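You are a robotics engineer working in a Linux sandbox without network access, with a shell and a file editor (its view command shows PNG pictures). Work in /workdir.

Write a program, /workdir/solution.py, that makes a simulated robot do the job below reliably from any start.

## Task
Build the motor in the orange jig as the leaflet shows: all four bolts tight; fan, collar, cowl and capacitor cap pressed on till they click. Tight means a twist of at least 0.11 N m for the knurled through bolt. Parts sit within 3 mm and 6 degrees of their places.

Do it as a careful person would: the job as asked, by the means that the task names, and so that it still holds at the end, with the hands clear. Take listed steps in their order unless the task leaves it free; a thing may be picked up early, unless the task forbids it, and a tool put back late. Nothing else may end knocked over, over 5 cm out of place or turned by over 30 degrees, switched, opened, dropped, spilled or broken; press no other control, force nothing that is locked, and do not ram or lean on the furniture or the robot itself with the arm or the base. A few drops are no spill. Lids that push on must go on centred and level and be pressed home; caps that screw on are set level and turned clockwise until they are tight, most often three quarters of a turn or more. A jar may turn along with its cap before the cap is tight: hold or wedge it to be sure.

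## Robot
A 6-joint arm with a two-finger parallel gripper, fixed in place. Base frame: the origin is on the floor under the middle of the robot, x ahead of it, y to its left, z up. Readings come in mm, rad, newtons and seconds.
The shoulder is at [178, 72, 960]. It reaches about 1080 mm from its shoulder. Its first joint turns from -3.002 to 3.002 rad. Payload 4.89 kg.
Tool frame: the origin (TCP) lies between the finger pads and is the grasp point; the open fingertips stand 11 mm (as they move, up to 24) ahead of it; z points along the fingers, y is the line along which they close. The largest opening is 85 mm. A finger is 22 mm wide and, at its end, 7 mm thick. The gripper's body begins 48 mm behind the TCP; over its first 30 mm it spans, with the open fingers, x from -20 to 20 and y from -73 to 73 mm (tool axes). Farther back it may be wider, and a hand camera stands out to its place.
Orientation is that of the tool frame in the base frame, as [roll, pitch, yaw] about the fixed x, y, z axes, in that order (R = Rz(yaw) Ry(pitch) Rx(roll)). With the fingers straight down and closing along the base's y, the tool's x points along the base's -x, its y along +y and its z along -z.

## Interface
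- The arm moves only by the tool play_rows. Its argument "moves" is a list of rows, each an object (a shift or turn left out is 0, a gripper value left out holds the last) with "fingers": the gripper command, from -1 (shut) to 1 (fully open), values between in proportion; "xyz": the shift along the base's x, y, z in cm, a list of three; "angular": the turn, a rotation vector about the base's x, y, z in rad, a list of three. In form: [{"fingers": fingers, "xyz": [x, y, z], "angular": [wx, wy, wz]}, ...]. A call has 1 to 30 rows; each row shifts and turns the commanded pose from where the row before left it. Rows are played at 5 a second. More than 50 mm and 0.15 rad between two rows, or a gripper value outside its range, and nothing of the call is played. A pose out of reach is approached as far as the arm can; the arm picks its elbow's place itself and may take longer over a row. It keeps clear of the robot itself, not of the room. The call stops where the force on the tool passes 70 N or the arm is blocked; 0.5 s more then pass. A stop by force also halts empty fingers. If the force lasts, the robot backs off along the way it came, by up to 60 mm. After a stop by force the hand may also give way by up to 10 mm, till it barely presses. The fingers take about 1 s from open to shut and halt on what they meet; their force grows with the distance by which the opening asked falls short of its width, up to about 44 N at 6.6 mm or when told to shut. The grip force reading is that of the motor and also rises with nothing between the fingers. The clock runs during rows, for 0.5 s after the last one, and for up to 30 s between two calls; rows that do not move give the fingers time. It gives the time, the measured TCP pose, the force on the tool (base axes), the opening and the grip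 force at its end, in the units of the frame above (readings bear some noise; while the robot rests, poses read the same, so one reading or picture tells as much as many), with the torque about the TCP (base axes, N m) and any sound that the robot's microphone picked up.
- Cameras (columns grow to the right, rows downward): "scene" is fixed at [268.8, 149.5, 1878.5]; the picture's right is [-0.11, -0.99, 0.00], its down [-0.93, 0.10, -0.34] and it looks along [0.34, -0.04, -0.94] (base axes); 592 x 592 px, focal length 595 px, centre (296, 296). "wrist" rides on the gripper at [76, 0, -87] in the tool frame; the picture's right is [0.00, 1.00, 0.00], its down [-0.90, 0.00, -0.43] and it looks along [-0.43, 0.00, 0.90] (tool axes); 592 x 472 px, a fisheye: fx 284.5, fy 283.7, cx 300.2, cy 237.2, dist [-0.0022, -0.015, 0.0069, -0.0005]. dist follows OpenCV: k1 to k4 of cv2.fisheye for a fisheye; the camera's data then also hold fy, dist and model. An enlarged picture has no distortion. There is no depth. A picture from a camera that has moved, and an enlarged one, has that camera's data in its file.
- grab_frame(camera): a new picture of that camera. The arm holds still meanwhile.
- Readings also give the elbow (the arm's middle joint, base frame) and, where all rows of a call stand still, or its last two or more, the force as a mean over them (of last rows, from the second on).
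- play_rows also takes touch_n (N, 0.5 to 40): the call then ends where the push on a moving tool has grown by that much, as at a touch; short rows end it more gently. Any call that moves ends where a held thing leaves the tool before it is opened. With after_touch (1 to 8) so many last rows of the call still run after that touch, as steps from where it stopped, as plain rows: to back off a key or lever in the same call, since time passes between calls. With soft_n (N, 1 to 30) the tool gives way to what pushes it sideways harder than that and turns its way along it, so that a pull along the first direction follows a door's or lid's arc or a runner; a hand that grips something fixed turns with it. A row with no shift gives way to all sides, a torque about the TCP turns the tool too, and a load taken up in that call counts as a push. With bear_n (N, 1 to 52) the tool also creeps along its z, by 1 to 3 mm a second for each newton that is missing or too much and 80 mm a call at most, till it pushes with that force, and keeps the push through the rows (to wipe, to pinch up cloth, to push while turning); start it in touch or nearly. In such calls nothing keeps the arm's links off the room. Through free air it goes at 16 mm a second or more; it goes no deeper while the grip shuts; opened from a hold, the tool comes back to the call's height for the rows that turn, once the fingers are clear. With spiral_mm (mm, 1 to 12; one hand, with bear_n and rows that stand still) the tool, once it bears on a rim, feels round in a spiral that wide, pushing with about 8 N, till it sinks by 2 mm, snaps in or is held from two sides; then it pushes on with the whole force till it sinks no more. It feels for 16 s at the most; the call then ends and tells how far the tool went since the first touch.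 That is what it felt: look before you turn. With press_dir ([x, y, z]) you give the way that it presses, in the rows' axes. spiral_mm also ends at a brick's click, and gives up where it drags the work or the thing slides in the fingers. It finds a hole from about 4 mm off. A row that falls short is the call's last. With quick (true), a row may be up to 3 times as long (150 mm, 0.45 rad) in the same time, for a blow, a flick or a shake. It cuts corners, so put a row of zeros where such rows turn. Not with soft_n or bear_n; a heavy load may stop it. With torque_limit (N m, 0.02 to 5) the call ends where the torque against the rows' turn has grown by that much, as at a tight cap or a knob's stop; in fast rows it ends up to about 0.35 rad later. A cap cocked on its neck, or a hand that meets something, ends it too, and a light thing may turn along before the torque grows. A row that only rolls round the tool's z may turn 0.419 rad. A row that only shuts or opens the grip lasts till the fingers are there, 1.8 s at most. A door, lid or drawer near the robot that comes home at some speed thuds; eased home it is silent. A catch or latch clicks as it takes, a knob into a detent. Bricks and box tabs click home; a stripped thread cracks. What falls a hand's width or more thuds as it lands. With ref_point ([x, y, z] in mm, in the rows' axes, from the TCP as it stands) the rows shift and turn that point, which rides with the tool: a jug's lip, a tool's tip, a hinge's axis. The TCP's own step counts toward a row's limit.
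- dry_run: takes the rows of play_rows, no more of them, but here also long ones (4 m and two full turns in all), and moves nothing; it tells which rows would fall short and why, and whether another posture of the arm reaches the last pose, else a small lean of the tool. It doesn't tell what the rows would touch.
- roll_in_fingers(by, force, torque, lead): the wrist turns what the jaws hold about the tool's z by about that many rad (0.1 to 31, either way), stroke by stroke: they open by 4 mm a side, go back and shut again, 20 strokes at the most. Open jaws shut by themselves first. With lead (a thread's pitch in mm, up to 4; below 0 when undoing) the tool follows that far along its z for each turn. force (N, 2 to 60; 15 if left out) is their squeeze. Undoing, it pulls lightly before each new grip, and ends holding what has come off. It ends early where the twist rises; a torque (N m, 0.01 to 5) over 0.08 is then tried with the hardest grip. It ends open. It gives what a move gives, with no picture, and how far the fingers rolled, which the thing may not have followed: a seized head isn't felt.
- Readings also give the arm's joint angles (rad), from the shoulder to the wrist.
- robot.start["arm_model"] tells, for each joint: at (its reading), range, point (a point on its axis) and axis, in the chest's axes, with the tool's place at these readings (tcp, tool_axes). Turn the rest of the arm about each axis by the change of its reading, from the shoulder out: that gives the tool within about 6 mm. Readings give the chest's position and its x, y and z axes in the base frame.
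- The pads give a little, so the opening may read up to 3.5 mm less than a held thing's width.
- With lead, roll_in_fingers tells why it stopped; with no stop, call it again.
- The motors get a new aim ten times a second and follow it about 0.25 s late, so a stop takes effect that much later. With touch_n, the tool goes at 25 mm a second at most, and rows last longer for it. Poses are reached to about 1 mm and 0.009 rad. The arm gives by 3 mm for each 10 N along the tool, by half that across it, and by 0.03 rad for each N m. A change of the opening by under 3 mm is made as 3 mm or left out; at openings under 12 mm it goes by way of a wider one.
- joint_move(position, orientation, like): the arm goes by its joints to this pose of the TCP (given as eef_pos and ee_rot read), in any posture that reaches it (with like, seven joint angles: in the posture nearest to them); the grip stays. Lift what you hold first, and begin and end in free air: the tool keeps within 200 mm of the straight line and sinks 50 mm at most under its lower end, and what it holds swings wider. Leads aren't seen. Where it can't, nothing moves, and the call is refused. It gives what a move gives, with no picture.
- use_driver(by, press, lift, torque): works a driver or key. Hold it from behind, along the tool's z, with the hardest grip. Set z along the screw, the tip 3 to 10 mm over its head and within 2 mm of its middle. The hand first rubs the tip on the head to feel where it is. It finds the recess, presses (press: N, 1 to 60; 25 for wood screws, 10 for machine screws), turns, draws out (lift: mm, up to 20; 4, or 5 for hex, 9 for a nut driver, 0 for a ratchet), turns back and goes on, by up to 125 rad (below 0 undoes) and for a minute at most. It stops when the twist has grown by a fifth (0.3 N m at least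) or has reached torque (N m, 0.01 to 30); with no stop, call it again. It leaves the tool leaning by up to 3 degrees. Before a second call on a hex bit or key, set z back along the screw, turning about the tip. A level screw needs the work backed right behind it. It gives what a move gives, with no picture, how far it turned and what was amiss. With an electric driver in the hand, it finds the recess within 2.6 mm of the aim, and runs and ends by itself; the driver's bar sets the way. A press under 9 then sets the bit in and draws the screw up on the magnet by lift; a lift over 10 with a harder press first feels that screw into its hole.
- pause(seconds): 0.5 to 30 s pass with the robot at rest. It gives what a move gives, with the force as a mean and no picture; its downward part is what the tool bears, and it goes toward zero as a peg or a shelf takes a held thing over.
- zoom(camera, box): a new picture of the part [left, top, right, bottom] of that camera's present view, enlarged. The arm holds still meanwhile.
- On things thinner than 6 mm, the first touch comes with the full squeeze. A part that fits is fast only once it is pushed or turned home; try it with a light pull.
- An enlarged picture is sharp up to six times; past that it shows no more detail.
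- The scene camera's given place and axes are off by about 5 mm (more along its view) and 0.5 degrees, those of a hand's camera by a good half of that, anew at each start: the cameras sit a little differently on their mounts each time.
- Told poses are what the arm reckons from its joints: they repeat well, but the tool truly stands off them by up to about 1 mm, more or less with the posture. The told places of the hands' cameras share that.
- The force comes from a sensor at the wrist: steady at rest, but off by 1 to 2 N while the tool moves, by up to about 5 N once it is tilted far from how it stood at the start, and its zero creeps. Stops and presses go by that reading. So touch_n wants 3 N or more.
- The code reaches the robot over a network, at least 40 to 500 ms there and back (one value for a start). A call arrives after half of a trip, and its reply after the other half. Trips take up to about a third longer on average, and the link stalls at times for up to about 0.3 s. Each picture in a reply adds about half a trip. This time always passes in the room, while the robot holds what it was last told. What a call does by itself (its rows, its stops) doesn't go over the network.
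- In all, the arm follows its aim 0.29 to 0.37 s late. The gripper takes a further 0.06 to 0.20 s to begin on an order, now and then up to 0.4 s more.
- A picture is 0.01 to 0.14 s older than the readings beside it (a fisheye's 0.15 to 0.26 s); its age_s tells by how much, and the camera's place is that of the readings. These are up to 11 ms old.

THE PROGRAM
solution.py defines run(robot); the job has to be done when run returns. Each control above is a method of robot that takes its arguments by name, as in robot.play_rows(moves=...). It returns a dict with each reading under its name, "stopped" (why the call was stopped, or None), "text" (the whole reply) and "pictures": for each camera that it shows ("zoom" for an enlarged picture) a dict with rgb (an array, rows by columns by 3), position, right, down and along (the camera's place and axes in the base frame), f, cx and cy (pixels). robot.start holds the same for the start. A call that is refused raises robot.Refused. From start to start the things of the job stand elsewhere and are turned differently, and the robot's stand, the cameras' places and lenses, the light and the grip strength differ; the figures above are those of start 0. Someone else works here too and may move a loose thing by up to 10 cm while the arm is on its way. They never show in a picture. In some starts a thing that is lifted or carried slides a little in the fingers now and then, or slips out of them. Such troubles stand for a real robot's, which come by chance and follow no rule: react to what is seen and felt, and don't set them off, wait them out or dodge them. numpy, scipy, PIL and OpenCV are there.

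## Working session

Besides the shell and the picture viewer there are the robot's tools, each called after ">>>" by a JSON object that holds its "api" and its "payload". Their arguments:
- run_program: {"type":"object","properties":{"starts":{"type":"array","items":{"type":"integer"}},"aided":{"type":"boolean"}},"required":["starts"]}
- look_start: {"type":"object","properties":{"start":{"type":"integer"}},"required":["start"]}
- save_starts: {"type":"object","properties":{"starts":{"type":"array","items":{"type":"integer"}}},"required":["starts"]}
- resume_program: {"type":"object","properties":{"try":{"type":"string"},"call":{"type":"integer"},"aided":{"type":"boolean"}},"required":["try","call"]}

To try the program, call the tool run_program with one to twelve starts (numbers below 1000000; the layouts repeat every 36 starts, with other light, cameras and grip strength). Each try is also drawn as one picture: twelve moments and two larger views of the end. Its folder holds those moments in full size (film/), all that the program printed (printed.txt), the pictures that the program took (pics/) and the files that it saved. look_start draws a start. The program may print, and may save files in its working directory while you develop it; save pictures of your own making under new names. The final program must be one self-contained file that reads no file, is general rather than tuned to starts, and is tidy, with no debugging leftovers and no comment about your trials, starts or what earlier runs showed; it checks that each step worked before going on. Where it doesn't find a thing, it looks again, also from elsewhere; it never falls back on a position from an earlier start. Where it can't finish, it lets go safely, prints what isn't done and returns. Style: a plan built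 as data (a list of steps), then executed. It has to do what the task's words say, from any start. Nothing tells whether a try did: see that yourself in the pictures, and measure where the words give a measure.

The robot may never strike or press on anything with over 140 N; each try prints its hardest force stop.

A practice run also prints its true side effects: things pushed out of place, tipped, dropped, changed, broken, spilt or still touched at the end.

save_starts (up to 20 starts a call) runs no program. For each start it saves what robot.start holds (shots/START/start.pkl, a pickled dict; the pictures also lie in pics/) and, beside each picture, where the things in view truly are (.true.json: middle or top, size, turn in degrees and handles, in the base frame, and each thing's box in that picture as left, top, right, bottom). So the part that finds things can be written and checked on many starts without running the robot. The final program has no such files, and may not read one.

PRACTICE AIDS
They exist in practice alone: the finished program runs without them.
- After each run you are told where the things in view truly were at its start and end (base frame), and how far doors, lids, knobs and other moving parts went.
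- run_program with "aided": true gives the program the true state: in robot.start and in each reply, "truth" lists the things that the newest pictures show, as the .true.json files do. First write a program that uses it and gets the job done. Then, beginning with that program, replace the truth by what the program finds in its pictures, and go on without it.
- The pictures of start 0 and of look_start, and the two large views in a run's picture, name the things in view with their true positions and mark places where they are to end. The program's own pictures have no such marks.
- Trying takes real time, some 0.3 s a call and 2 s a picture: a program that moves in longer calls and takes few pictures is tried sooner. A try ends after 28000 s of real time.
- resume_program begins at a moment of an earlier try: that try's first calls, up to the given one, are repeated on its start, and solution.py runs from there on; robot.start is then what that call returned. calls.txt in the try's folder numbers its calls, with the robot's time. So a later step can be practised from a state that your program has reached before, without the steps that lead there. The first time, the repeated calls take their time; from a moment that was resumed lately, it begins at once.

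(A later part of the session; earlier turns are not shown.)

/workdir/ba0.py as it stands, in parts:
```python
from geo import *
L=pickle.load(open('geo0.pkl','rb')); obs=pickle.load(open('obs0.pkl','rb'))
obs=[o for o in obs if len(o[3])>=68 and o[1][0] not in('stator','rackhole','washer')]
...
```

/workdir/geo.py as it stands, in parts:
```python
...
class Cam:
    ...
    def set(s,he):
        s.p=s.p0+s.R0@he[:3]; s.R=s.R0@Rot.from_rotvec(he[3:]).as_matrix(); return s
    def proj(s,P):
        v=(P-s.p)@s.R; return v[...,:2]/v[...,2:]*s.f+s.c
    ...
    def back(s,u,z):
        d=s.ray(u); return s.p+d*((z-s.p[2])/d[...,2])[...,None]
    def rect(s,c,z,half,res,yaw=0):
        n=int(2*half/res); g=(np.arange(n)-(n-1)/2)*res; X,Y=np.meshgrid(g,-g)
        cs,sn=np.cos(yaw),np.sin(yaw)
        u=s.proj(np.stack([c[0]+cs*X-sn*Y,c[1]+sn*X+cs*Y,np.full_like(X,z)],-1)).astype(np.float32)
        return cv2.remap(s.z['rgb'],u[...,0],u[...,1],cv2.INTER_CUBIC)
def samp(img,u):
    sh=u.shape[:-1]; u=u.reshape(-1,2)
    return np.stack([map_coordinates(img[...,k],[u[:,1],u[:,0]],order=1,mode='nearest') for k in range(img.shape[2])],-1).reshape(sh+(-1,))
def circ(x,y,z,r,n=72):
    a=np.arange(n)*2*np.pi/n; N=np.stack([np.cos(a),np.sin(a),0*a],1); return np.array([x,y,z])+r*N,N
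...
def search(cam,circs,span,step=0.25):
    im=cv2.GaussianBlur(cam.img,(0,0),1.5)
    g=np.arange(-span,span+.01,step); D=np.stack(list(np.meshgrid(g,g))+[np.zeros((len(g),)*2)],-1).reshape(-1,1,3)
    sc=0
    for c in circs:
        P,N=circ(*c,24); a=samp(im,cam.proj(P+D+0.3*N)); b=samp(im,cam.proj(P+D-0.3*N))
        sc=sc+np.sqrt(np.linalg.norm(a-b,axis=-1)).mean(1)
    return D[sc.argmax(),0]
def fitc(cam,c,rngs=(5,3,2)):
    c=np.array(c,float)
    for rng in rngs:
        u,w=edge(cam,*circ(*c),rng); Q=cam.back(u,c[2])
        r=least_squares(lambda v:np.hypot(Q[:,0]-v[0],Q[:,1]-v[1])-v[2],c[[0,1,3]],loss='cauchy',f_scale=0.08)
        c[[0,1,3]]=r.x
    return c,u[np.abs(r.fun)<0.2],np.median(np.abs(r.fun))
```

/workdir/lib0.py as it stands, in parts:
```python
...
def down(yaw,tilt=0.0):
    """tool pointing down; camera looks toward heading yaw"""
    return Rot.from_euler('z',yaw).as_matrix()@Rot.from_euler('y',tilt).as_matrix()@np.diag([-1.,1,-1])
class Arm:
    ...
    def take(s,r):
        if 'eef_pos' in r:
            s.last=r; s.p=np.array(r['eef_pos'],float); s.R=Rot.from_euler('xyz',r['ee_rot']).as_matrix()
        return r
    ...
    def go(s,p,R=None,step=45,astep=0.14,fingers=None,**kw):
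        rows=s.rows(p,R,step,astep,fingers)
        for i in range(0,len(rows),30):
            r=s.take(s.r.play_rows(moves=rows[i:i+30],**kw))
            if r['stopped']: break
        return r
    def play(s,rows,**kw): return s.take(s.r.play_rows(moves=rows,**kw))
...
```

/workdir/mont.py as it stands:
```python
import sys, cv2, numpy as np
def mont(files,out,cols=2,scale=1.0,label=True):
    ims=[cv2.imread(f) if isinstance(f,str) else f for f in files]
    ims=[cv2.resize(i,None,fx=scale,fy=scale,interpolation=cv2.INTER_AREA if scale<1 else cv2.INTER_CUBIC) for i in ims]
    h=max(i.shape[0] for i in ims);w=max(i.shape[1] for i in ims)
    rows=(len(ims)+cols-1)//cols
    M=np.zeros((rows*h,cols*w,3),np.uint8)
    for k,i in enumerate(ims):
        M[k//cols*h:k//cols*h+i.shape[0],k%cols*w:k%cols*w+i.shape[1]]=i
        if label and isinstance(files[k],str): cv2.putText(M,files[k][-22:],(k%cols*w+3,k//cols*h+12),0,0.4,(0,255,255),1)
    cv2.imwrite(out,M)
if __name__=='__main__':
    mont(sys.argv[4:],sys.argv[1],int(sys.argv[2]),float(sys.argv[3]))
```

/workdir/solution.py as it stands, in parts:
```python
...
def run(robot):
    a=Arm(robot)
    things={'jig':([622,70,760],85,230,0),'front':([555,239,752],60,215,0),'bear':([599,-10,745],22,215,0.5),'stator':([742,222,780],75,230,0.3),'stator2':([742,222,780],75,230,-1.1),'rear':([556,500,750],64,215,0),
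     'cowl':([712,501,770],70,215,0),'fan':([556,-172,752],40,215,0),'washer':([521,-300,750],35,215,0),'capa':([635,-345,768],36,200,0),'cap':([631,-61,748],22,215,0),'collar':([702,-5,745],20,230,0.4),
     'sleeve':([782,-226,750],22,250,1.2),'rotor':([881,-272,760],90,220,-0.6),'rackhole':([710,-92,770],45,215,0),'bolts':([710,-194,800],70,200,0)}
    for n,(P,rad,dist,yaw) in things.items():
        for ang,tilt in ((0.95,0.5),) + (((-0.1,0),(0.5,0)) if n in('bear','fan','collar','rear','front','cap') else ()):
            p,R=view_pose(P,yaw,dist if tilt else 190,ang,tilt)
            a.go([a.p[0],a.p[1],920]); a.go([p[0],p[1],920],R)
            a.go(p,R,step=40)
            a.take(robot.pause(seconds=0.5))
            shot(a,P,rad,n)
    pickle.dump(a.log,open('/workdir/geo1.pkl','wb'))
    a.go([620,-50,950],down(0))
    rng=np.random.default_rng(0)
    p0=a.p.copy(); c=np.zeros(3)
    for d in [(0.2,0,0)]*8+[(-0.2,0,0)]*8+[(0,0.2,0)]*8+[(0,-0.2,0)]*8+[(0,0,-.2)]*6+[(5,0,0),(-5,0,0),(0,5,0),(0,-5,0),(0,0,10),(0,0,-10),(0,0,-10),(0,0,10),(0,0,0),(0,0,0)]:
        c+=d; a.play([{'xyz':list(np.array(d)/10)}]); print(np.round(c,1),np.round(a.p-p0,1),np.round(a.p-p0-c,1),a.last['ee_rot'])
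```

View /tmp/a.png

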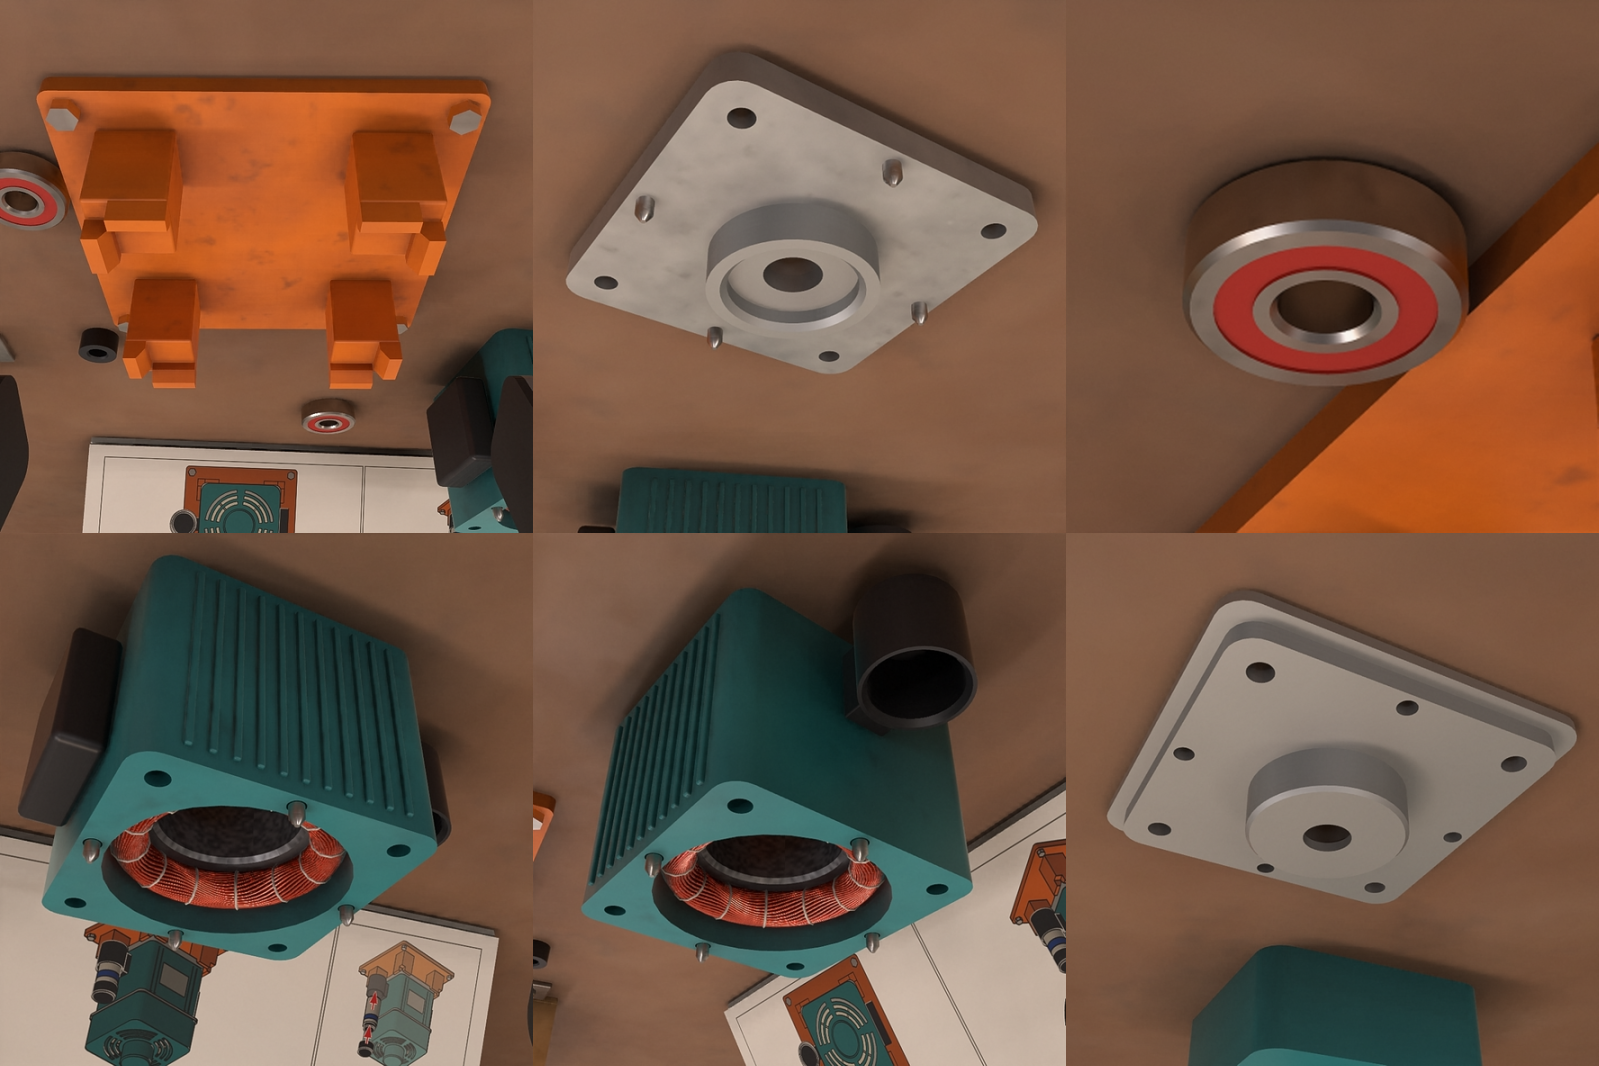

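View /tmp/b.png

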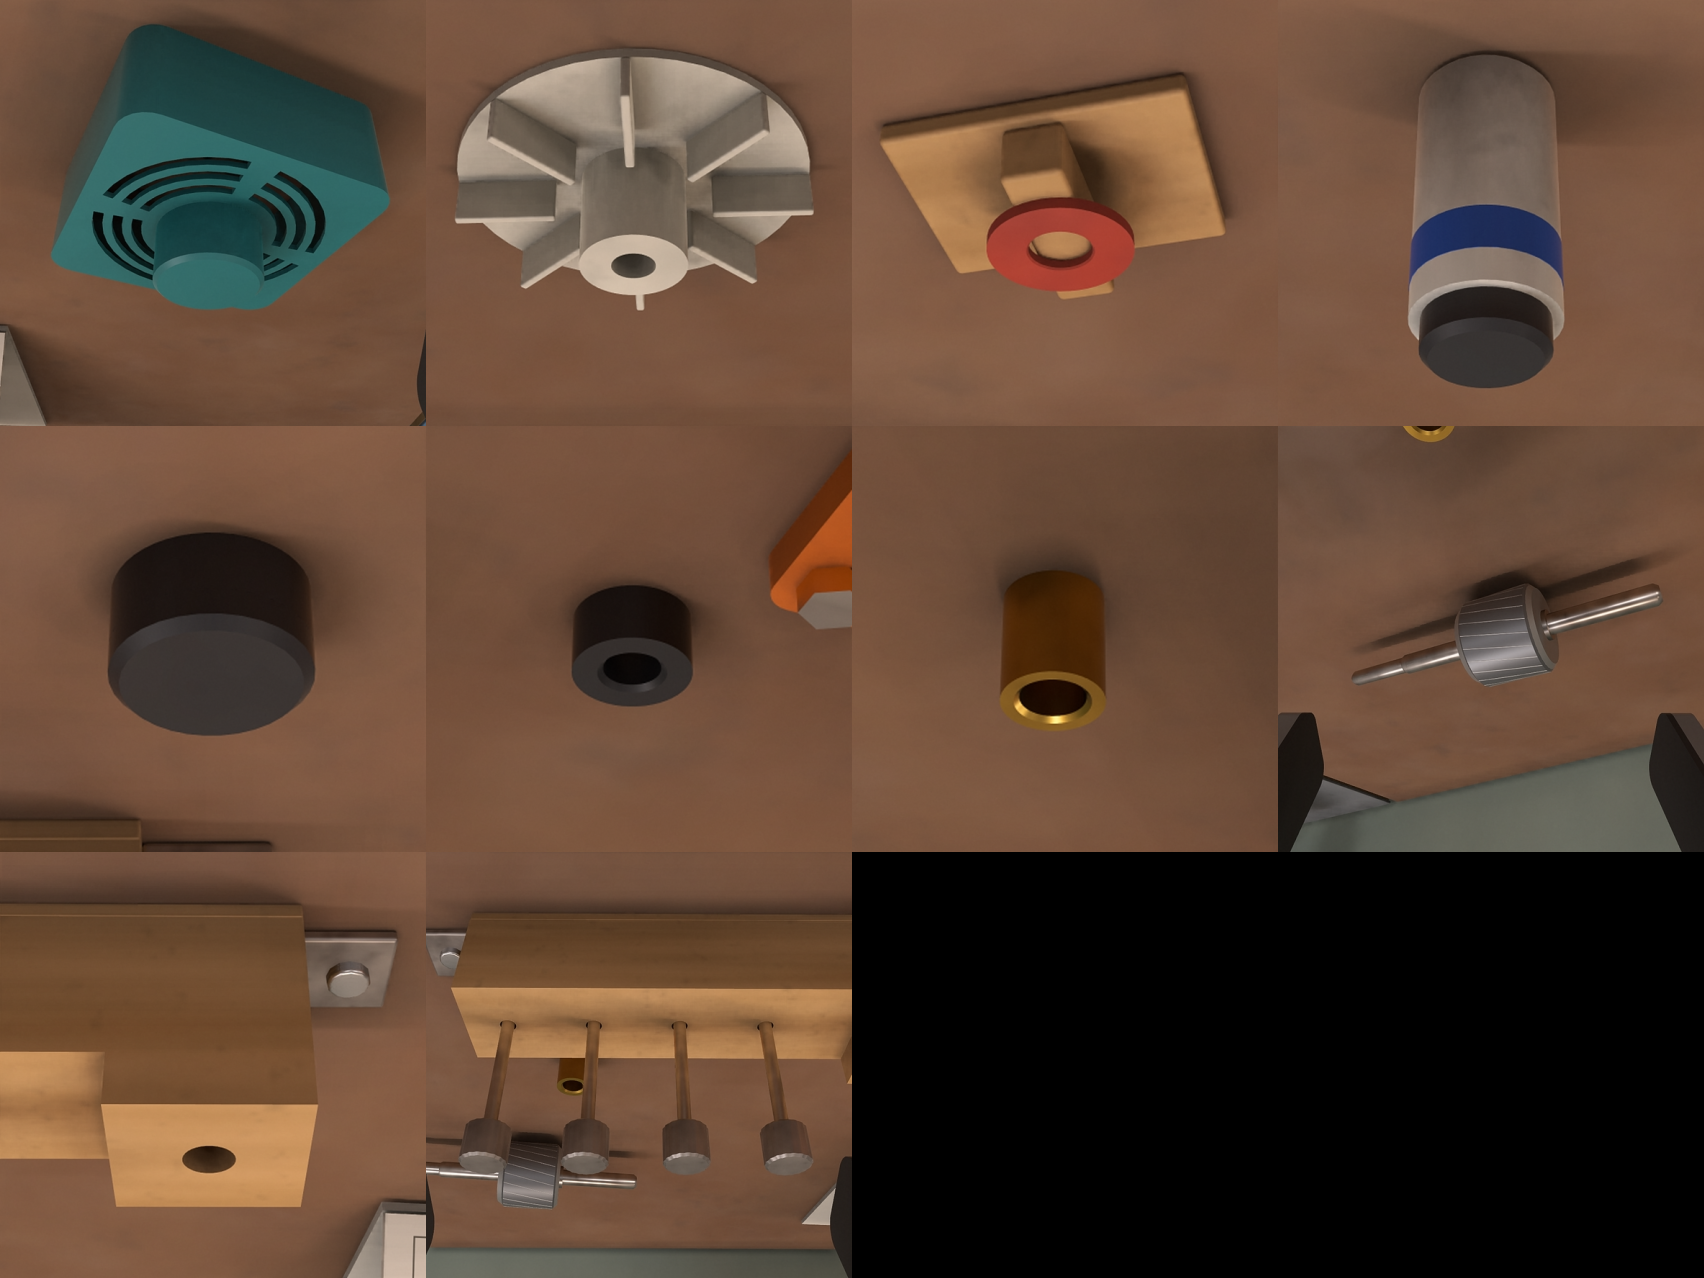

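```bash
cd /workdir; cat > ba1.py <<'E'
from geo import *
L=pickle.load(open('geo0.pkl','rb'))+pickle.load(open('geo1.pkl','rb'))
def holes(c,yaw,z,r,a=34):
    return [(c[0]+a*2**.5*np.cos(np.radians(yaw+45+90*k)),c[1]+a*2**.5*np.sin(np.radians(yaw+45+90*k)),z,r) for k in range(4)]
M={'bear':[(599,-10,748.6,12.1),(599,-10,748.6,7.87)],'cap':[(630.5,-61,754,12.4)],'collar':[(702,-6,749,8.78),(702,-6,749,5.07)],'sleeve':[(783,-227,759,8.24),(783,-227,759,6.06)],
 'fan':[(556,-173,762,10.36),(556,-173,762,4.2)],'capa':[(635,-346,795.5,9.5)],'front':holes((555,238),-123.3,748,2.9),'rear':holes((556,499),-27.4,748,3.1)}
obs=[]
for i,z in enumerate(L):
    if z['tag'] not in M: continue
    cam=Cam(z); cs=M[z['tag']]
    d=search(cam,cs,5)
    for k,c in enumerate(cs):
        c,u,e=fitc(cam,np.array(c)+[d[0],d[1],0,0])
        if len(u)>=60 and abs(c[3]-cs[k][3])<0.3: obs.append((i,(z['tag'],k),c,u))
keys=sorted({o[1] for o in obs}); cams={i:Cam(L[i]) for i in {o[0] for o in obs}}
x0=np.r_[np.zeros(6),np.concatenate([next(o[2] for o in obs if o[1]==k) for k in keys])]
def res(x,per=False):
    he=x[:6]*[1,1,1,.01,.01,.01]; out=[]
    for c in cams.values(): c.set(he)
    for i,k,_,u in obs:
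        c=x[6+4*keys.index(k):][:4]; Q=cams[i].back(u[::4],c[2]); d=Q[:,:2]-c[:2]; r=np.linalg.norm(d,axis=1); out.append(r-c[3])
        if per and k[1]==0 and i>=60: print(i,k,np.round(np.linalg.lstsq(np.c_[d/r[:,None],np.ones(len(r))],r-c[3],rcond=None)[0],3))
    return np.concatenate(out)
r=least_squares(res,x0)
print(r.x[:6], np.sqrt(np.mean(r.fun**2))); res(r.x,True)
for j,k in enumerate(keys): print(k,np.round(r.x[6+4*j:][:4],2))
np.save('he0.npy',r.x[:6]*[1,1,1,.01,.01,.01])
E
python3 ba1.py
```

```text
[ 0.63827547  0.66736961  3.84377451  0.64831776  0.47440147 -0.38089932] 0.10483024837349646
61 ('front', 0) [0.016 0.074 0.004]
62 ('front', 0) [ 0.059  0.128 -0.001]
63 ('front', 0) [-0.062  0.06  -0.005]
64 ('bear', 0) [ 0.072 -0.039 -0.036]
65 ('bear', 0) [ 0.024 -0.186  0.028]
66 ('bear', 0) [ 0.076 -0.158 -0.01 ]
69 ('rear', 0) [ 0.02  -0.11   0.019]
70 ('rear', 0) [-0.099  0.143 -0.021]
71 ('rear', 0) [-0.151 -0.016  0.001]
73 ('fan', 0) [-0.095  0.029 -0.013]
74 ('fan', 0) [-0.1   -0.156 -0.009]
75 ('fan', 0) [ 0.221 -0.069 -0.   ]
77 ('capa', 0) [ 0.025  0.194 -0.013]
78 ('cap', 0) [ 0.066  0.071 -0.004]
79 ('cap', 0) [ 0.115 -0.254 -0.002]
80 ('cap', 0) [-0.067 -0.121 -0.01 ]
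81 ('collar', 0) [-0.13   0.179 -0.03 ]
82 ('collar', 0) [ 0.097 -0.032  0.014]
83 ('collar', 0) [ 0.09  -0.038  0.003]
84 ('sleeve', 0) [-0.033 -0.007 -0.029]
('bear', 0) [599.61 -10.82 750.07  11.75]
('bear', 1) [599.62 -10.82 750.07   7.64]
('cap', 0) [630.67 -61.32 755.49  12.  ]
('capa', 0) [ 635.28 -345.95  796.19    9.2 ]
('collar', 0) [702.55  -6.08 750.04   8.54]
('collar', 1) [702.55  -6.09 750.08   4.93]
('fan', 0) [ 556.53 -173.2   762.94   10.04]
('fan', 1) [ 556.53 -173.19  762.93    4.09]
('front', 0) [565.46 192.19 749.4    2.83]
('front', 1) [601.01 247.83 749.23   2.83]
('front', 2) [545.39 283.38 749.12   2.84]
('front', 3) [509.83 227.75 749.32   2.83]
('rear', 0) [600.7  513.28 749.21   3.03]
('rear', 1) [541.96 543.58 749.15   3.03]
('rear', 2) [511.66 484.85 749.31   3.03]
('rear', 3) [570.39 454.54 749.39   3.02]
('sleeve', 0) [ 782.83 -227.05  760.21    8.04]
('sleeve', 1) [ 782.83 -227.05  760.24    5.91]
```

```bash
cd /workdir; cat > scan.py <<'E'
from geo import *
from scipy.ndimage import maximum_filter
L=pickle.load(open('geo0.pkl','rb'))+pickle.load(open('geo1.pkl','rb')); he=np.load('he0.npy')
Z0=741.15
def cams(tag): return [Cam(z,he) for z in L if z['tag'].rstrip('2')==tag]
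def grad(c):
    im=cv2.GaussianBlur(c.img,(0,0),1.0); return np.stack([cv2.Sobel(im,cv2.CV_32F,1,0),cv2.Sobel(im,cv2.CV_32F,0,1)],-1).reshape(592,592,6)/8
def score(c,G,P,T):
    u=c.proj(P); t=c.proj(P+0.01*T)-u; n=np.stack([t[...,1],-t[...,0]],-1); n/=np.linalg.norm(n,axis=-1,keepdims=True)
    g=samp(G,u).reshape(u.shape[:-1]+(3,2)); return np.sqrt(np.linalg.norm((g*n[...,None,:]).sum(-1),axis=-1)+1e-9)
def peaks(S,zs,rs,n,name):
    m=(S==maximum_filter(S,size=(9,5))); idx=np.argwhere(m); idx=idx[np.argsort(-S[m])][:n]
    print(name,' '.join('(z%.1f r%.2f:%.2f)'%(zs[i],rs[j],S[i,j]) for i,j in idx))
def scan(tag,c,zr,rr,n=8,square=None,sides=(0,1,2,3),span=(-.7,.7)):
    zs=np.arange(*zr,0.25); rs=np.arange(*rr,0.1); S=0; cs=cams(tag); W=0
    for cam in cs:
        G=grad(cam)
        if square is None:
            P,N=circ(0,0,0,1,36)
        else:
            t=np.linspace(*span,9); P=[];N=[]
            for k in sides:
                a=np.radians(square+90*k); nn=np.array([np.cos(a),np.sin(a),0]); P+= [nn+x*np.cross([0,0,1],nn) for x in t]; N+=[nn]*9
            P=np.array(P);N=np.array(N)
        Q=np.array([c[0],c[1],Z0])+zs[:,None,None,None]*np.array([0,0,1.])+rs[None,:,None,None]*P
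        w=2 if cam.z['R'][2,2]>-0.95 else 1; W+=w
        S=S+w*score(cam,G,Q,np.cross([0,0,1.],N)).mean(-1)
    peaks(S/W,zs,rs,n,tag+('' if square is None else ' sq'+str(sides)))
def locate(tag,cs,span=6):
    C=cams(tag); out=[]
    for c in cs:
        c=np.array(c,float)+[0,0,Z0,0]; ob=[]
        for cam in C:
            d=search(cam,[c],span); cc,u,e=fitc(cam,c+[d[0],d[1],0,0])
            if len(u)>50: ob.append((cam,u))
        r=least_squares(lambda v:np.concatenate([np.linalg.norm(cam.back(u,v[2])[:,:2]-v[:2],axis=1)-v[3] for cam,u in ob]),c,loss='cauchy',f_scale=0.3)
        print(tag,np.round(r.x-[0,0,Z0,0],2),len(ob),np.round(np.median(abs(r.fun)),2)); out.append(r.x)
    return np.array(out)
if __name__=='__main__':
    scan('bear',(599.61,-10.82),(-1,11),(4,16),9)
    scan('cap',(630.67,-61.32),(-1,17),(10,15),4)
    scan('capa',(635.28,-345.95),(-1,58),(8,14),8)
    scan('collar',(702.55,-6.08),(-1,11),(3,10),5)
    scan('sleeve',(782.83,-227.05),(-1,21),(4,9),5)
    scan('fan',(556.53,-173.2),(-1,24),(3,36),7)
    scan('front',(555.42,237.79),(-1,21),(4,21),10)
    scan('front',(555.42,237.79),(-1,11),(38,44),3,-122.6)
    scan('rear',(556.18,499.06),(-1,22),(4,21),8)
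    scan('rear',(556.18,499.06),(-1,11),(38,48),5,-27.3)
    locate('rackhole',[(710.5,-92,45,5.6)])
    locate('washer',[(521.7,-301,16,12.1)],3)
    locate('cowl',[(712,500,58,15)])
    locate('bolts',[(710.5,-147-32*k,97,6.8) for k in range(4)],3)
    import cv2
    from mont import mont
    mont([cams('stator')[1].rect((742,222),Z0+68,80,0.25,np.radians(80))[:,:,::-1],cams('stator')[2].rect((742,222),Z0+68,80,0.25,np.radians(80))[:,:,::-1],cams('jig')[1].rect((622,70),Z0+5,80,0.25)[:,:,::-1],cams('jig')[2].rect((622,70),Z0+35,80,0.25)[:,:,::-1]],'/tmp/a.png',2)
E
python3 scan.py
```

```text
bear (z9.0 r11.80:0.27) (z9.0 r7.60:0.26) (z9.0 r14.20:0.25) (z9.0 r5.90:0.24) (z8.2 r5.00:0.24) (z8.2 r15.00:0.19) (z6.5 r14.90:0.15) (z2.5 r4.70:0.13) (z0.5 r5.10:0.13)
cap (z12.8 r13.50:0.18) (z14.2 r12.00:0.16) (z0.0 r13.60:0.11) (z16.2 r12.30:0.09)
capa (z53.5 r10.60:0.29) (z48.0 r12.50:0.21) (z42.0 r12.50:0.20) (z55.0 r9.20:0.19) (z48.2 r10.70:0.18) (z34.0 r12.60:0.18) (z44.5 r12.80:0.17) (z49.0 r11.80:0.15)
collar (z9.0 r4.90:0.20) (z8.2 r4.10:0.18) (z9.0 r8.50:0.17) (z-0.2 r8.50:0.12) (z3.0 r3.70:0.11)
sleeve (z19.0 r5.90:0.32) (z18.2 r5.10:0.31) (z19.0 r8.00:0.28) (z12.5 r6.70:0.14) (z0.0 r8.00:0.14)
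fan (z21.8 r4.10:0.42) (z1.8 r34.10:0.30) (z21.8 r10.10:0.27) (z17.0 r3.30:0.19) (z12.8 r3.00:0.13) (z1.5 r9.90:0.10) (z17.0 r11.40:0.10)
front (z13.0 r6.90:0.44) (z18.0 r16.80:0.24) (z16.5 r15.30:0.22) (z13.5 r15.00:0.22) (z7.2 r6.20:0.20) (z18.0 r20.00:0.17) (z17.2 r14.30:0.15) (z14.5 r16.00:0.15) (z8.2 r20.10:0.14) (z-0.5 r4.30:0.14)
front sq(0, 1, 2, 3) (z8.0 r42.10:0.35) (z2.0 r43.40:0.16) (z0.0 r42.00:0.13)
rear (z20.0 r5.90:0.48) (z20.0 r19.00:0.22) (z19.2 r20.10:0.21) (z15.2 r20.50:0.15) (z8.2 r20.10:0.13) (z10.5 r20.40:0.12) (z7.5 r5.00:0.12) (z1.2 r4.30:0.11)
rear sq(0, 1, 2, 3) (z3.2 r46.10:0.31) (z8.0 r42.10:0.16) (z10.2 r44.10:0.14) (z10.2 r42.60:0.12) (z4.8 r47.20:0.11)
rackhole [710.41 -92.89  51.42   5.39] 4 0.07
washer [ 521.88 -301.04   16.06   12.08] 5 0.08Traceback (most recent call last):
  File "/workdir/scan.py", line 52, in <module>
    locate('cowl',[(712,500,58,15)])
    ~~~~~~^^^^^^^^^^^^^^^^^^^^^^^^^^
  File "/workdir/scan.py", line 36, in locate
    r=least_squares(lambda v:np.concatenate([np.linalg.norm(cam.back(u,v[2])[:,:2]-v[:2],axis=1)-v[3] for cam,u in ob]),c,loss='cauchy',f_scale=0.3)
    return func(*args, **kwargs)
    vector_fun = VectorFunction(
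        fun_wrapped,
    ...<6 lines>...
        workers=workers
    )
    self._update_fun()
    ~~~~~~~~~~~~~~~~^^
    self.f = self.fun_wrapped(xp_copy(self.x))
             ~~~~~~~~~~~~~~~~^^^^^^^^^^^^^^^^^
    return np.atleast_1d(self.fun(x))
                         ~~~~~~~~^^^
    return self.f(x, *self.args, **self.kwargs)
           ~~~~~~^^^^^^^^^^^^^^^^^^^^^^^^^^^^^^
  File "/workdir/scan.py", line 36, in <lambda>
    r=least_squares(lambda v:np.concatenate([np.linalg.norm(cam.back(u,v[2])[:,:2]-v[:2],axis=1)-v[3] for cam,u in ob]),c,loss='cauchy',f_scale=0.3)
                             ~~~~~~~~~~~~~~^^^^^^^^^^^^^^^^^^^^^^^^^^^^^^^^^^^^^^^^^^^^^^^^^^^^^^^^^^^^^^^^^^^^^^^^^^^^
ValueError: need at least one array to concatenate
```

View /tmp/a.png

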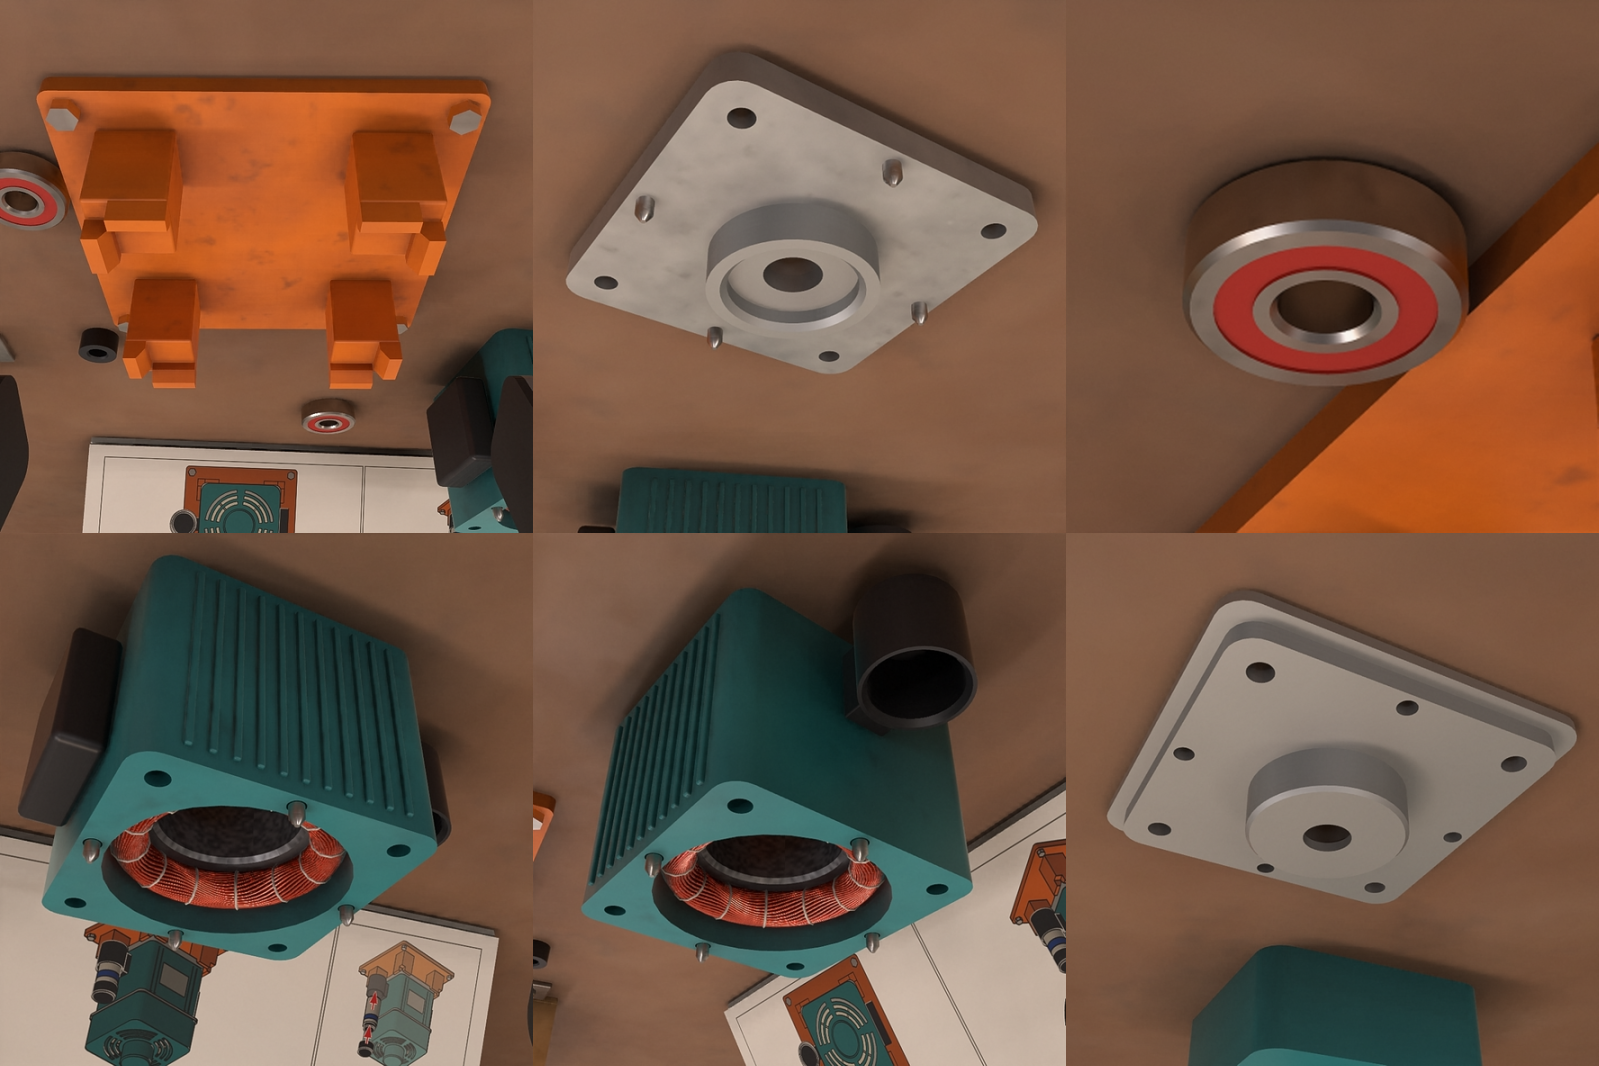

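```bash
cd /workdir; cat > s2.py <<'E'
from scan import *
from mont import mont
locate('bolts',[(710.5,-147-32*k,97,6.5) for k in range(4)],3)
def R(tag,i,c,z,half,yaw=0):
    im=cams(tag)[i].rect(c,Z0+z,half,2*half/520,np.radians(yaw))[:,:,::-1].copy()
    k=260/half
    for t in range(-int(half//10)*10,int(half)+1,10):
        cv2.line(im,(int(260+t*k),0),(int(260+t*k),8),(0,255,255),1); cv2.putText(im,str(t),(int(252+t*k),20),0,0.3,(0,255,255),1)
        cv2.line(im,(0,int(260-t*k)),(8,int(260-t*k)),(0,255,255),1); cv2.putText(im,str(t),(10,int(263-t*k)),0,0.3,(0,255,255),1)
    return im
mont([R('stator',1,(742,222),68,80,80),R('cowl',1,(712,500),38,65,-25),R('jig',1,(622,70),5,80),R('jig',2,(622,70),35,80),R('rotor',1,(881,-272),20.5,90,90),R('washer',1,(521.9,-301),14,35,15)],'/tmp/a.png',3)
E
python3 s2.py
```

```text
bolts [ 710.45 -146.89   97.44    6.61] 3 0.1
bolts [ 710.44 -178.83   96.09    7.  ] 4 0.36
bolts [ 710.39 -210.9    97.      6.62] 3 0.09
bolts [ 710.51 -242.92   97.33    6.59] 4 0.09
```

View /tmp/a.png

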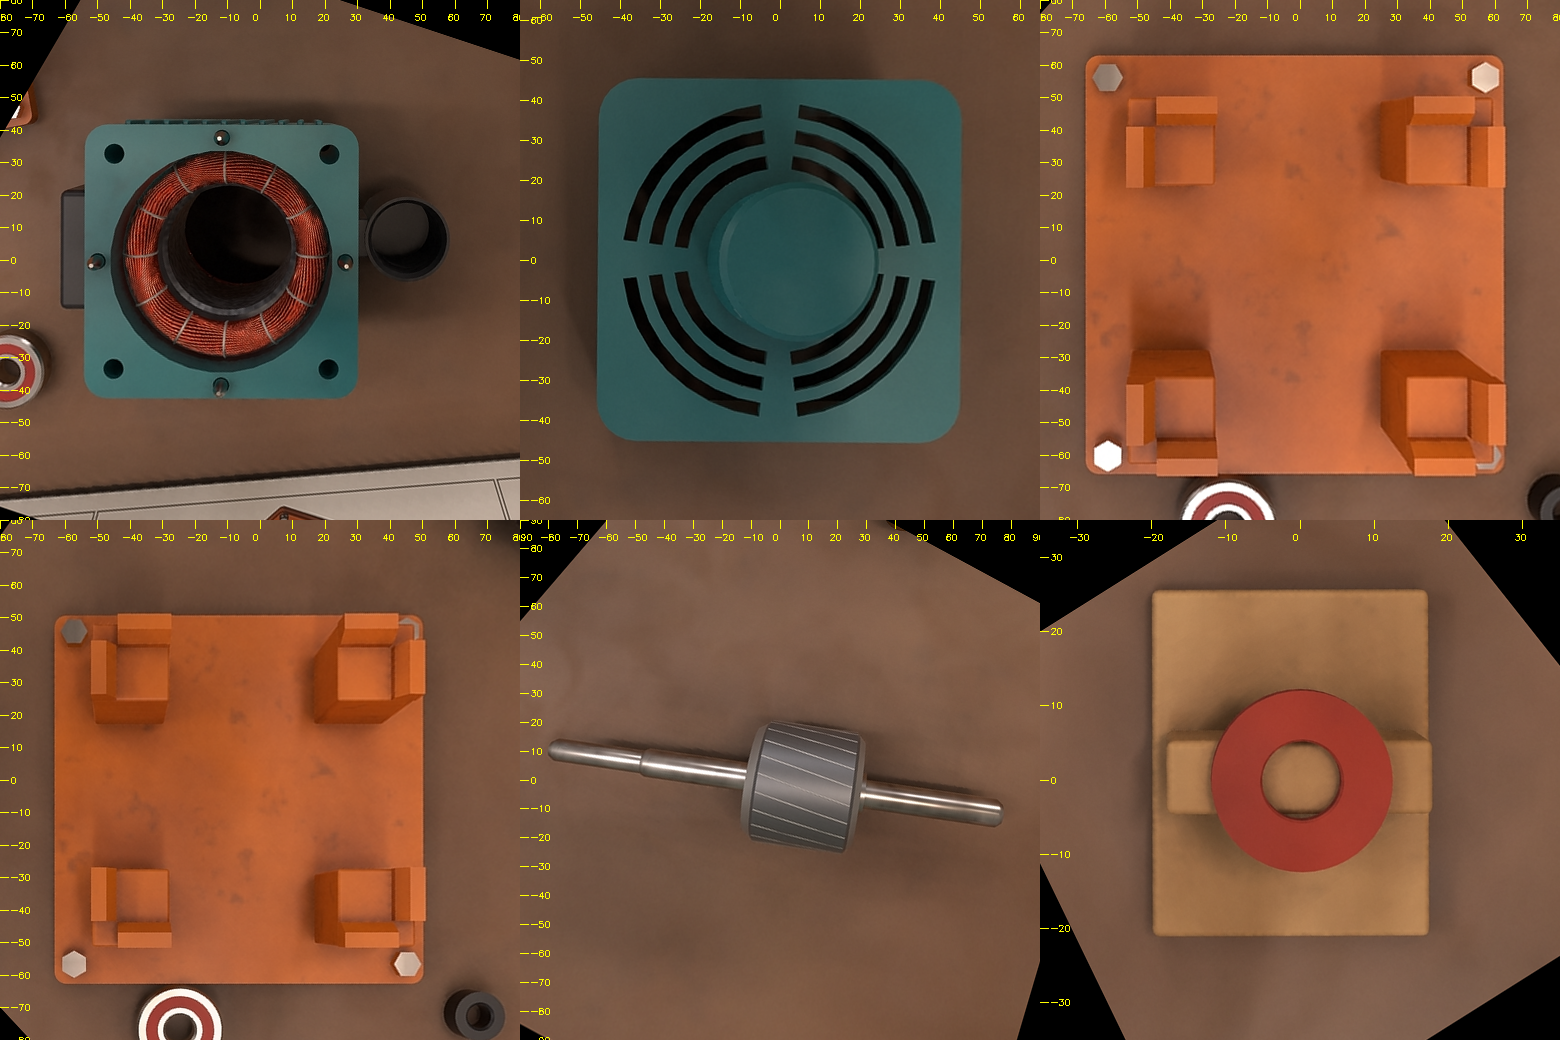

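```bash
cd /workdir; cat > s3.py <<'E'
from scan import *
a=np.radians(80); ex=np.array([np.cos(a),np.sin(a)]); ey=np.array([-ex[1],ex[0]]); c=np.array([742,222])-11.8*ex-0.3*ey
H=locate('stator',[(*(c+33*(i*ex+j*ey)),68,3.0) for i,j in((1,1),(-1,1),(-1,-1),(1,-1))],2)
c=H[:,:2].mean(0); d=H[0]+H[3]-H[1]-H[2]; yaw=np.degrees(np.arctan2(d[1],d[0])); print(c,yaw)
a=np.radians(yaw); ex=np.array([np.cos(a),np.sin(a)]); ey=np.array([-ex[1],ex[0]])
scan('stator',c,(30,70),(18,36),8)
scan('stator',c,(-1,70),(40,46),5,yaw)
scan('stator',c,(20,70),(44,60),5,yaw,sides=(2,),span=(-.3,.3))
for x in (60,61,62,63,64,65): print(x,end=' '); scan('stator',c+x*ex,(20,50),(11,18),3)
scan('cowl',(711.9,499.9),(30,60),(12,41),12)
scan('cowl',(711.9,499.9),(-1,42),(42,48),3,-25.3)
scan('jig',(620.4,68.9),(-1,9),(60,68),3,0)
P=[(620.4+58*i,68.9+58*j) for i,j in((-1,1),(-1,-1))]
for p in P: scan('jig',p,(3,12),(3,6),2)
scan('jig',(620.4,68.9),(20,48),(38,54),8,0,span=(.6,.8))
scan('jig',(620.4,68.9),(20,48),(38,54),8,0,span=(-.8,-.6))
scan('jig',(620.4,68.9),(20,48),(22,30),3,0,span=(1.1,1.5))
scan('rackhole',(710.41,-92.89),(30,56),(15,25),4,0,sides=(0,2))
scan('rackhole',(710.41,-92.89),(30,56),(15,25),4,0,sides=(1,3))
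scan('bolts',(710.41,-195),(25,50),(15,25),4,0,sides=(0,2),span=(-2,2))
scan('bolts',(710.45,-146.9),(30,100),(2,9),6)
scan('washer',(521.88,-301.04),(12,18),(4,14),4)
E
python3 s3.py
```

```text
stator [713.76 248.61  68.04   3.04] 6 0.16
stator [702.08 183.64  68.46   3.03] 6 0.16
stator [767.04 171.94  68.43   3.01] 6 0.15
stator [778.79 236.92  68.01   3.02] 6 0.13
[740.41786733 210.27967208] 79.77348788245412
stator (z68.2 r34.00:0.33) (z48.8 r21.00:0.22) (z59.2 r22.60:0.22) (z61.0 r31.50:0.21) (z60.2 r23.50:0.21) (z61.8 r30.50:0.21) (z53.5 r23.10:0.20) (z50.2 r22.40:0.20)
stator sq(0, 1, 2, 3) (z68.2 r42.00:0.26) (z64.5 r43.30:0.14) (z62.5 r43.90:0.14) (z33.5 r43.00:0.14) (z31.0 r43.00:0.14)
stator sq(2,) (z53.2 r55.80:0.21) (z53.8 r44.00:0.19) (z62.8 r44.20:0.19) (z51.2 r55.30:0.19) (z49.2 r56.40:0.18)
60 stator (z33.8 r16.80:0.14) (z32.0 r12.50:0.13) (z31.2 r14.00:0.13)
61 stator (z34.0 r15.80:0.15) (z31.2 r13.70:0.15) (z33.0 r14.30:0.15)
62 stator (z34.0 r15.00:0.19) (z31.5 r13.50:0.18) (z36.0 r13.80:0.15)
63 stator (z34.2 r14.30:0.23) (z32.5 r12.80:0.20) (z34.0 r15.50:0.16)
64 stator (z33.0 r13.70:0.19) (z31.2 r12.30:0.15) (z27.5 r13.90:0.14)
65 stator (z34.0 r13.40:0.17) (z34.5 r12.80:0.17) (z30.5 r14.20:0.16)
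cowl (z37.5 r36.00:0.32) (z37.5 r29.50:0.31) (z37.5 r39.30:0.30) (z37.2 r32.80:0.30) (z37.2 r26.30:0.30) (z34.8 r33.10:0.27) (z37.5 r23.10:0.26) (z56.5 r18.00:0.23) (z44.5 r30.00:0.21) (z44.2 r36.20:0.20) (z44.5 r27.00:0.20) (z49.5 r33.70:0.20)
cowl sq(0, 1, 2, 3) (z37.5 r45.50:0.24) (z0.0 r45.40:0.13) (z-0.5 r42.00:0.11)
jig sq(0, 1, 2, 3) (z6.0 r64.10:0.26) (z2.2 r65.70:0.17) (z2.0 r60.90:0.09)
jig (z9.2 r5.30:0.18) (z3.2 r4.40:0.16)
jig (z10.5 r4.90:0.21) (z7.0 r4.30:0.19)
jig sq(0, 1, 2, 3) (z41.0 r50.00:0.26) (z41.0 r45.50:0.23) (z34.2 r42.30:0.20) (z37.0 r42.50:0.18) (z35.2 r42.90:0.18) (z29.8 r50.30:0.18) (z30.2 r45.60:0.17) (z35.5 r52.40:0.17)
jig sq(0, 1, 2, 3) (z41.0 r50.20:0.26) (z41.2 r45.50:0.24) (z34.2 r42.40:0.21) (z29.8 r50.40:0.18) (z37.0 r42.60:0.18) (z29.2 r45.70:0.17) (z36.0 r52.20:0.17) (z35.2 r43.20:0.16)
jig sq(0, 1, 2, 3) (z33.5 r26.20:0.23) (z39.2 r24.60:0.16) (z41.2 r24.00:0.16)
rackhole sq(0, 2) (z52.0 r20.10:0.28) (z49.2 r20.80:0.15) (z44.0 r22.40:0.13) (z45.8 r21.90:0.12)
rackhole sq(1, 3) (z51.0 r20.20:0.24) (z39.0 r22.60:0.10) (z36.2 r23.20:0.09) (z47.8 r19.80:0.09)
bolts sq(0, 2) (z40.2 r20.10:0.29) (z27.0 r19.60:0.15) (z34.0 r19.80:0.15) (z48.0 r20.30:0.14)
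bolts (z40.0 r3.10:0.24) (z97.2 r6.60:0.24) (z96.2 r7.40:0.23) (z84.5 r7.40:0.17) (z39.2 r2.30:0.17) (z92.2 r7.80:0.15)
washer (z15.8 r5.30:0.23) (z16.0 r12.00:0.21) (z14.8 r4.50:0.18) (z15.2 r13.30:0.09)
```

```bash
cd /workdir
cat > solution.py <<'E'
import sys,os; sys.path.insert(0,'/workdir')
from lib0 import *
def run(robot):
    a=Arm(robot); sc=robot.start['pictures']['scene']
    def snap(tag):
        P=a.p-a.R[:,2]*70; v=np.array([sc['right'],sc['down'],sc['along']])@(P-sc['position']); u=v[:2]/v[2]*sc['f']+296; h=130*sc['f']/v[2]
        z=dict(robot.zoom(camera='scene',box=[int(u[0]-h),int(u[1]-h),int(u[0]+h),int(u[1]+h)])['pictures']['zoom']); z.update(p=a.p.copy(),R=a.R.copy(),tag=tag,w=a.last['width']); a.log.append(z)
    a.go([600,-100,1050],down(0))
    P=np.array([680,100,1100.]); 
    a.go(P,down(0,-np.pi/2-0.4))
    for f in (1,0,-0.6,-1):
        a.play([{'fingers':f}]); a.take(robot.pause(seconds=0.5)); snap('y')
    a.go(P,a.R@Rot.from_euler('z',np.pi/2).as_matrix()); a.take(robot.pause(seconds=0.5)); snap('x')
    a.play([{'fingers':1}]); a.take(robot.pause(seconds=0.5)); snap('x')
    pickle.dump(a.log,open('/workdir/grip.pkl','wb'))
    a.go([500,100,950],down(0)); a.go([500,100,785],down(0))
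    for f in (1,0.5,0,-0.4,-0.7,-1):
        a.play([{'fingers':f}]); r=a.play([{'xyz':[0,0,-0.2]}]*22,touch_n=4); print(f,r['width'],a.p,r['wrist_force'],r['stopped'],r['clock'])
        r=a.take(robot.pause(seconds=0.5)); print('   ',a.p,r['wrist_force'])
        a.play([{'xyz':[0,0,1.5]}]); print('   ',a.p)
E
```

```text
(no output)
```

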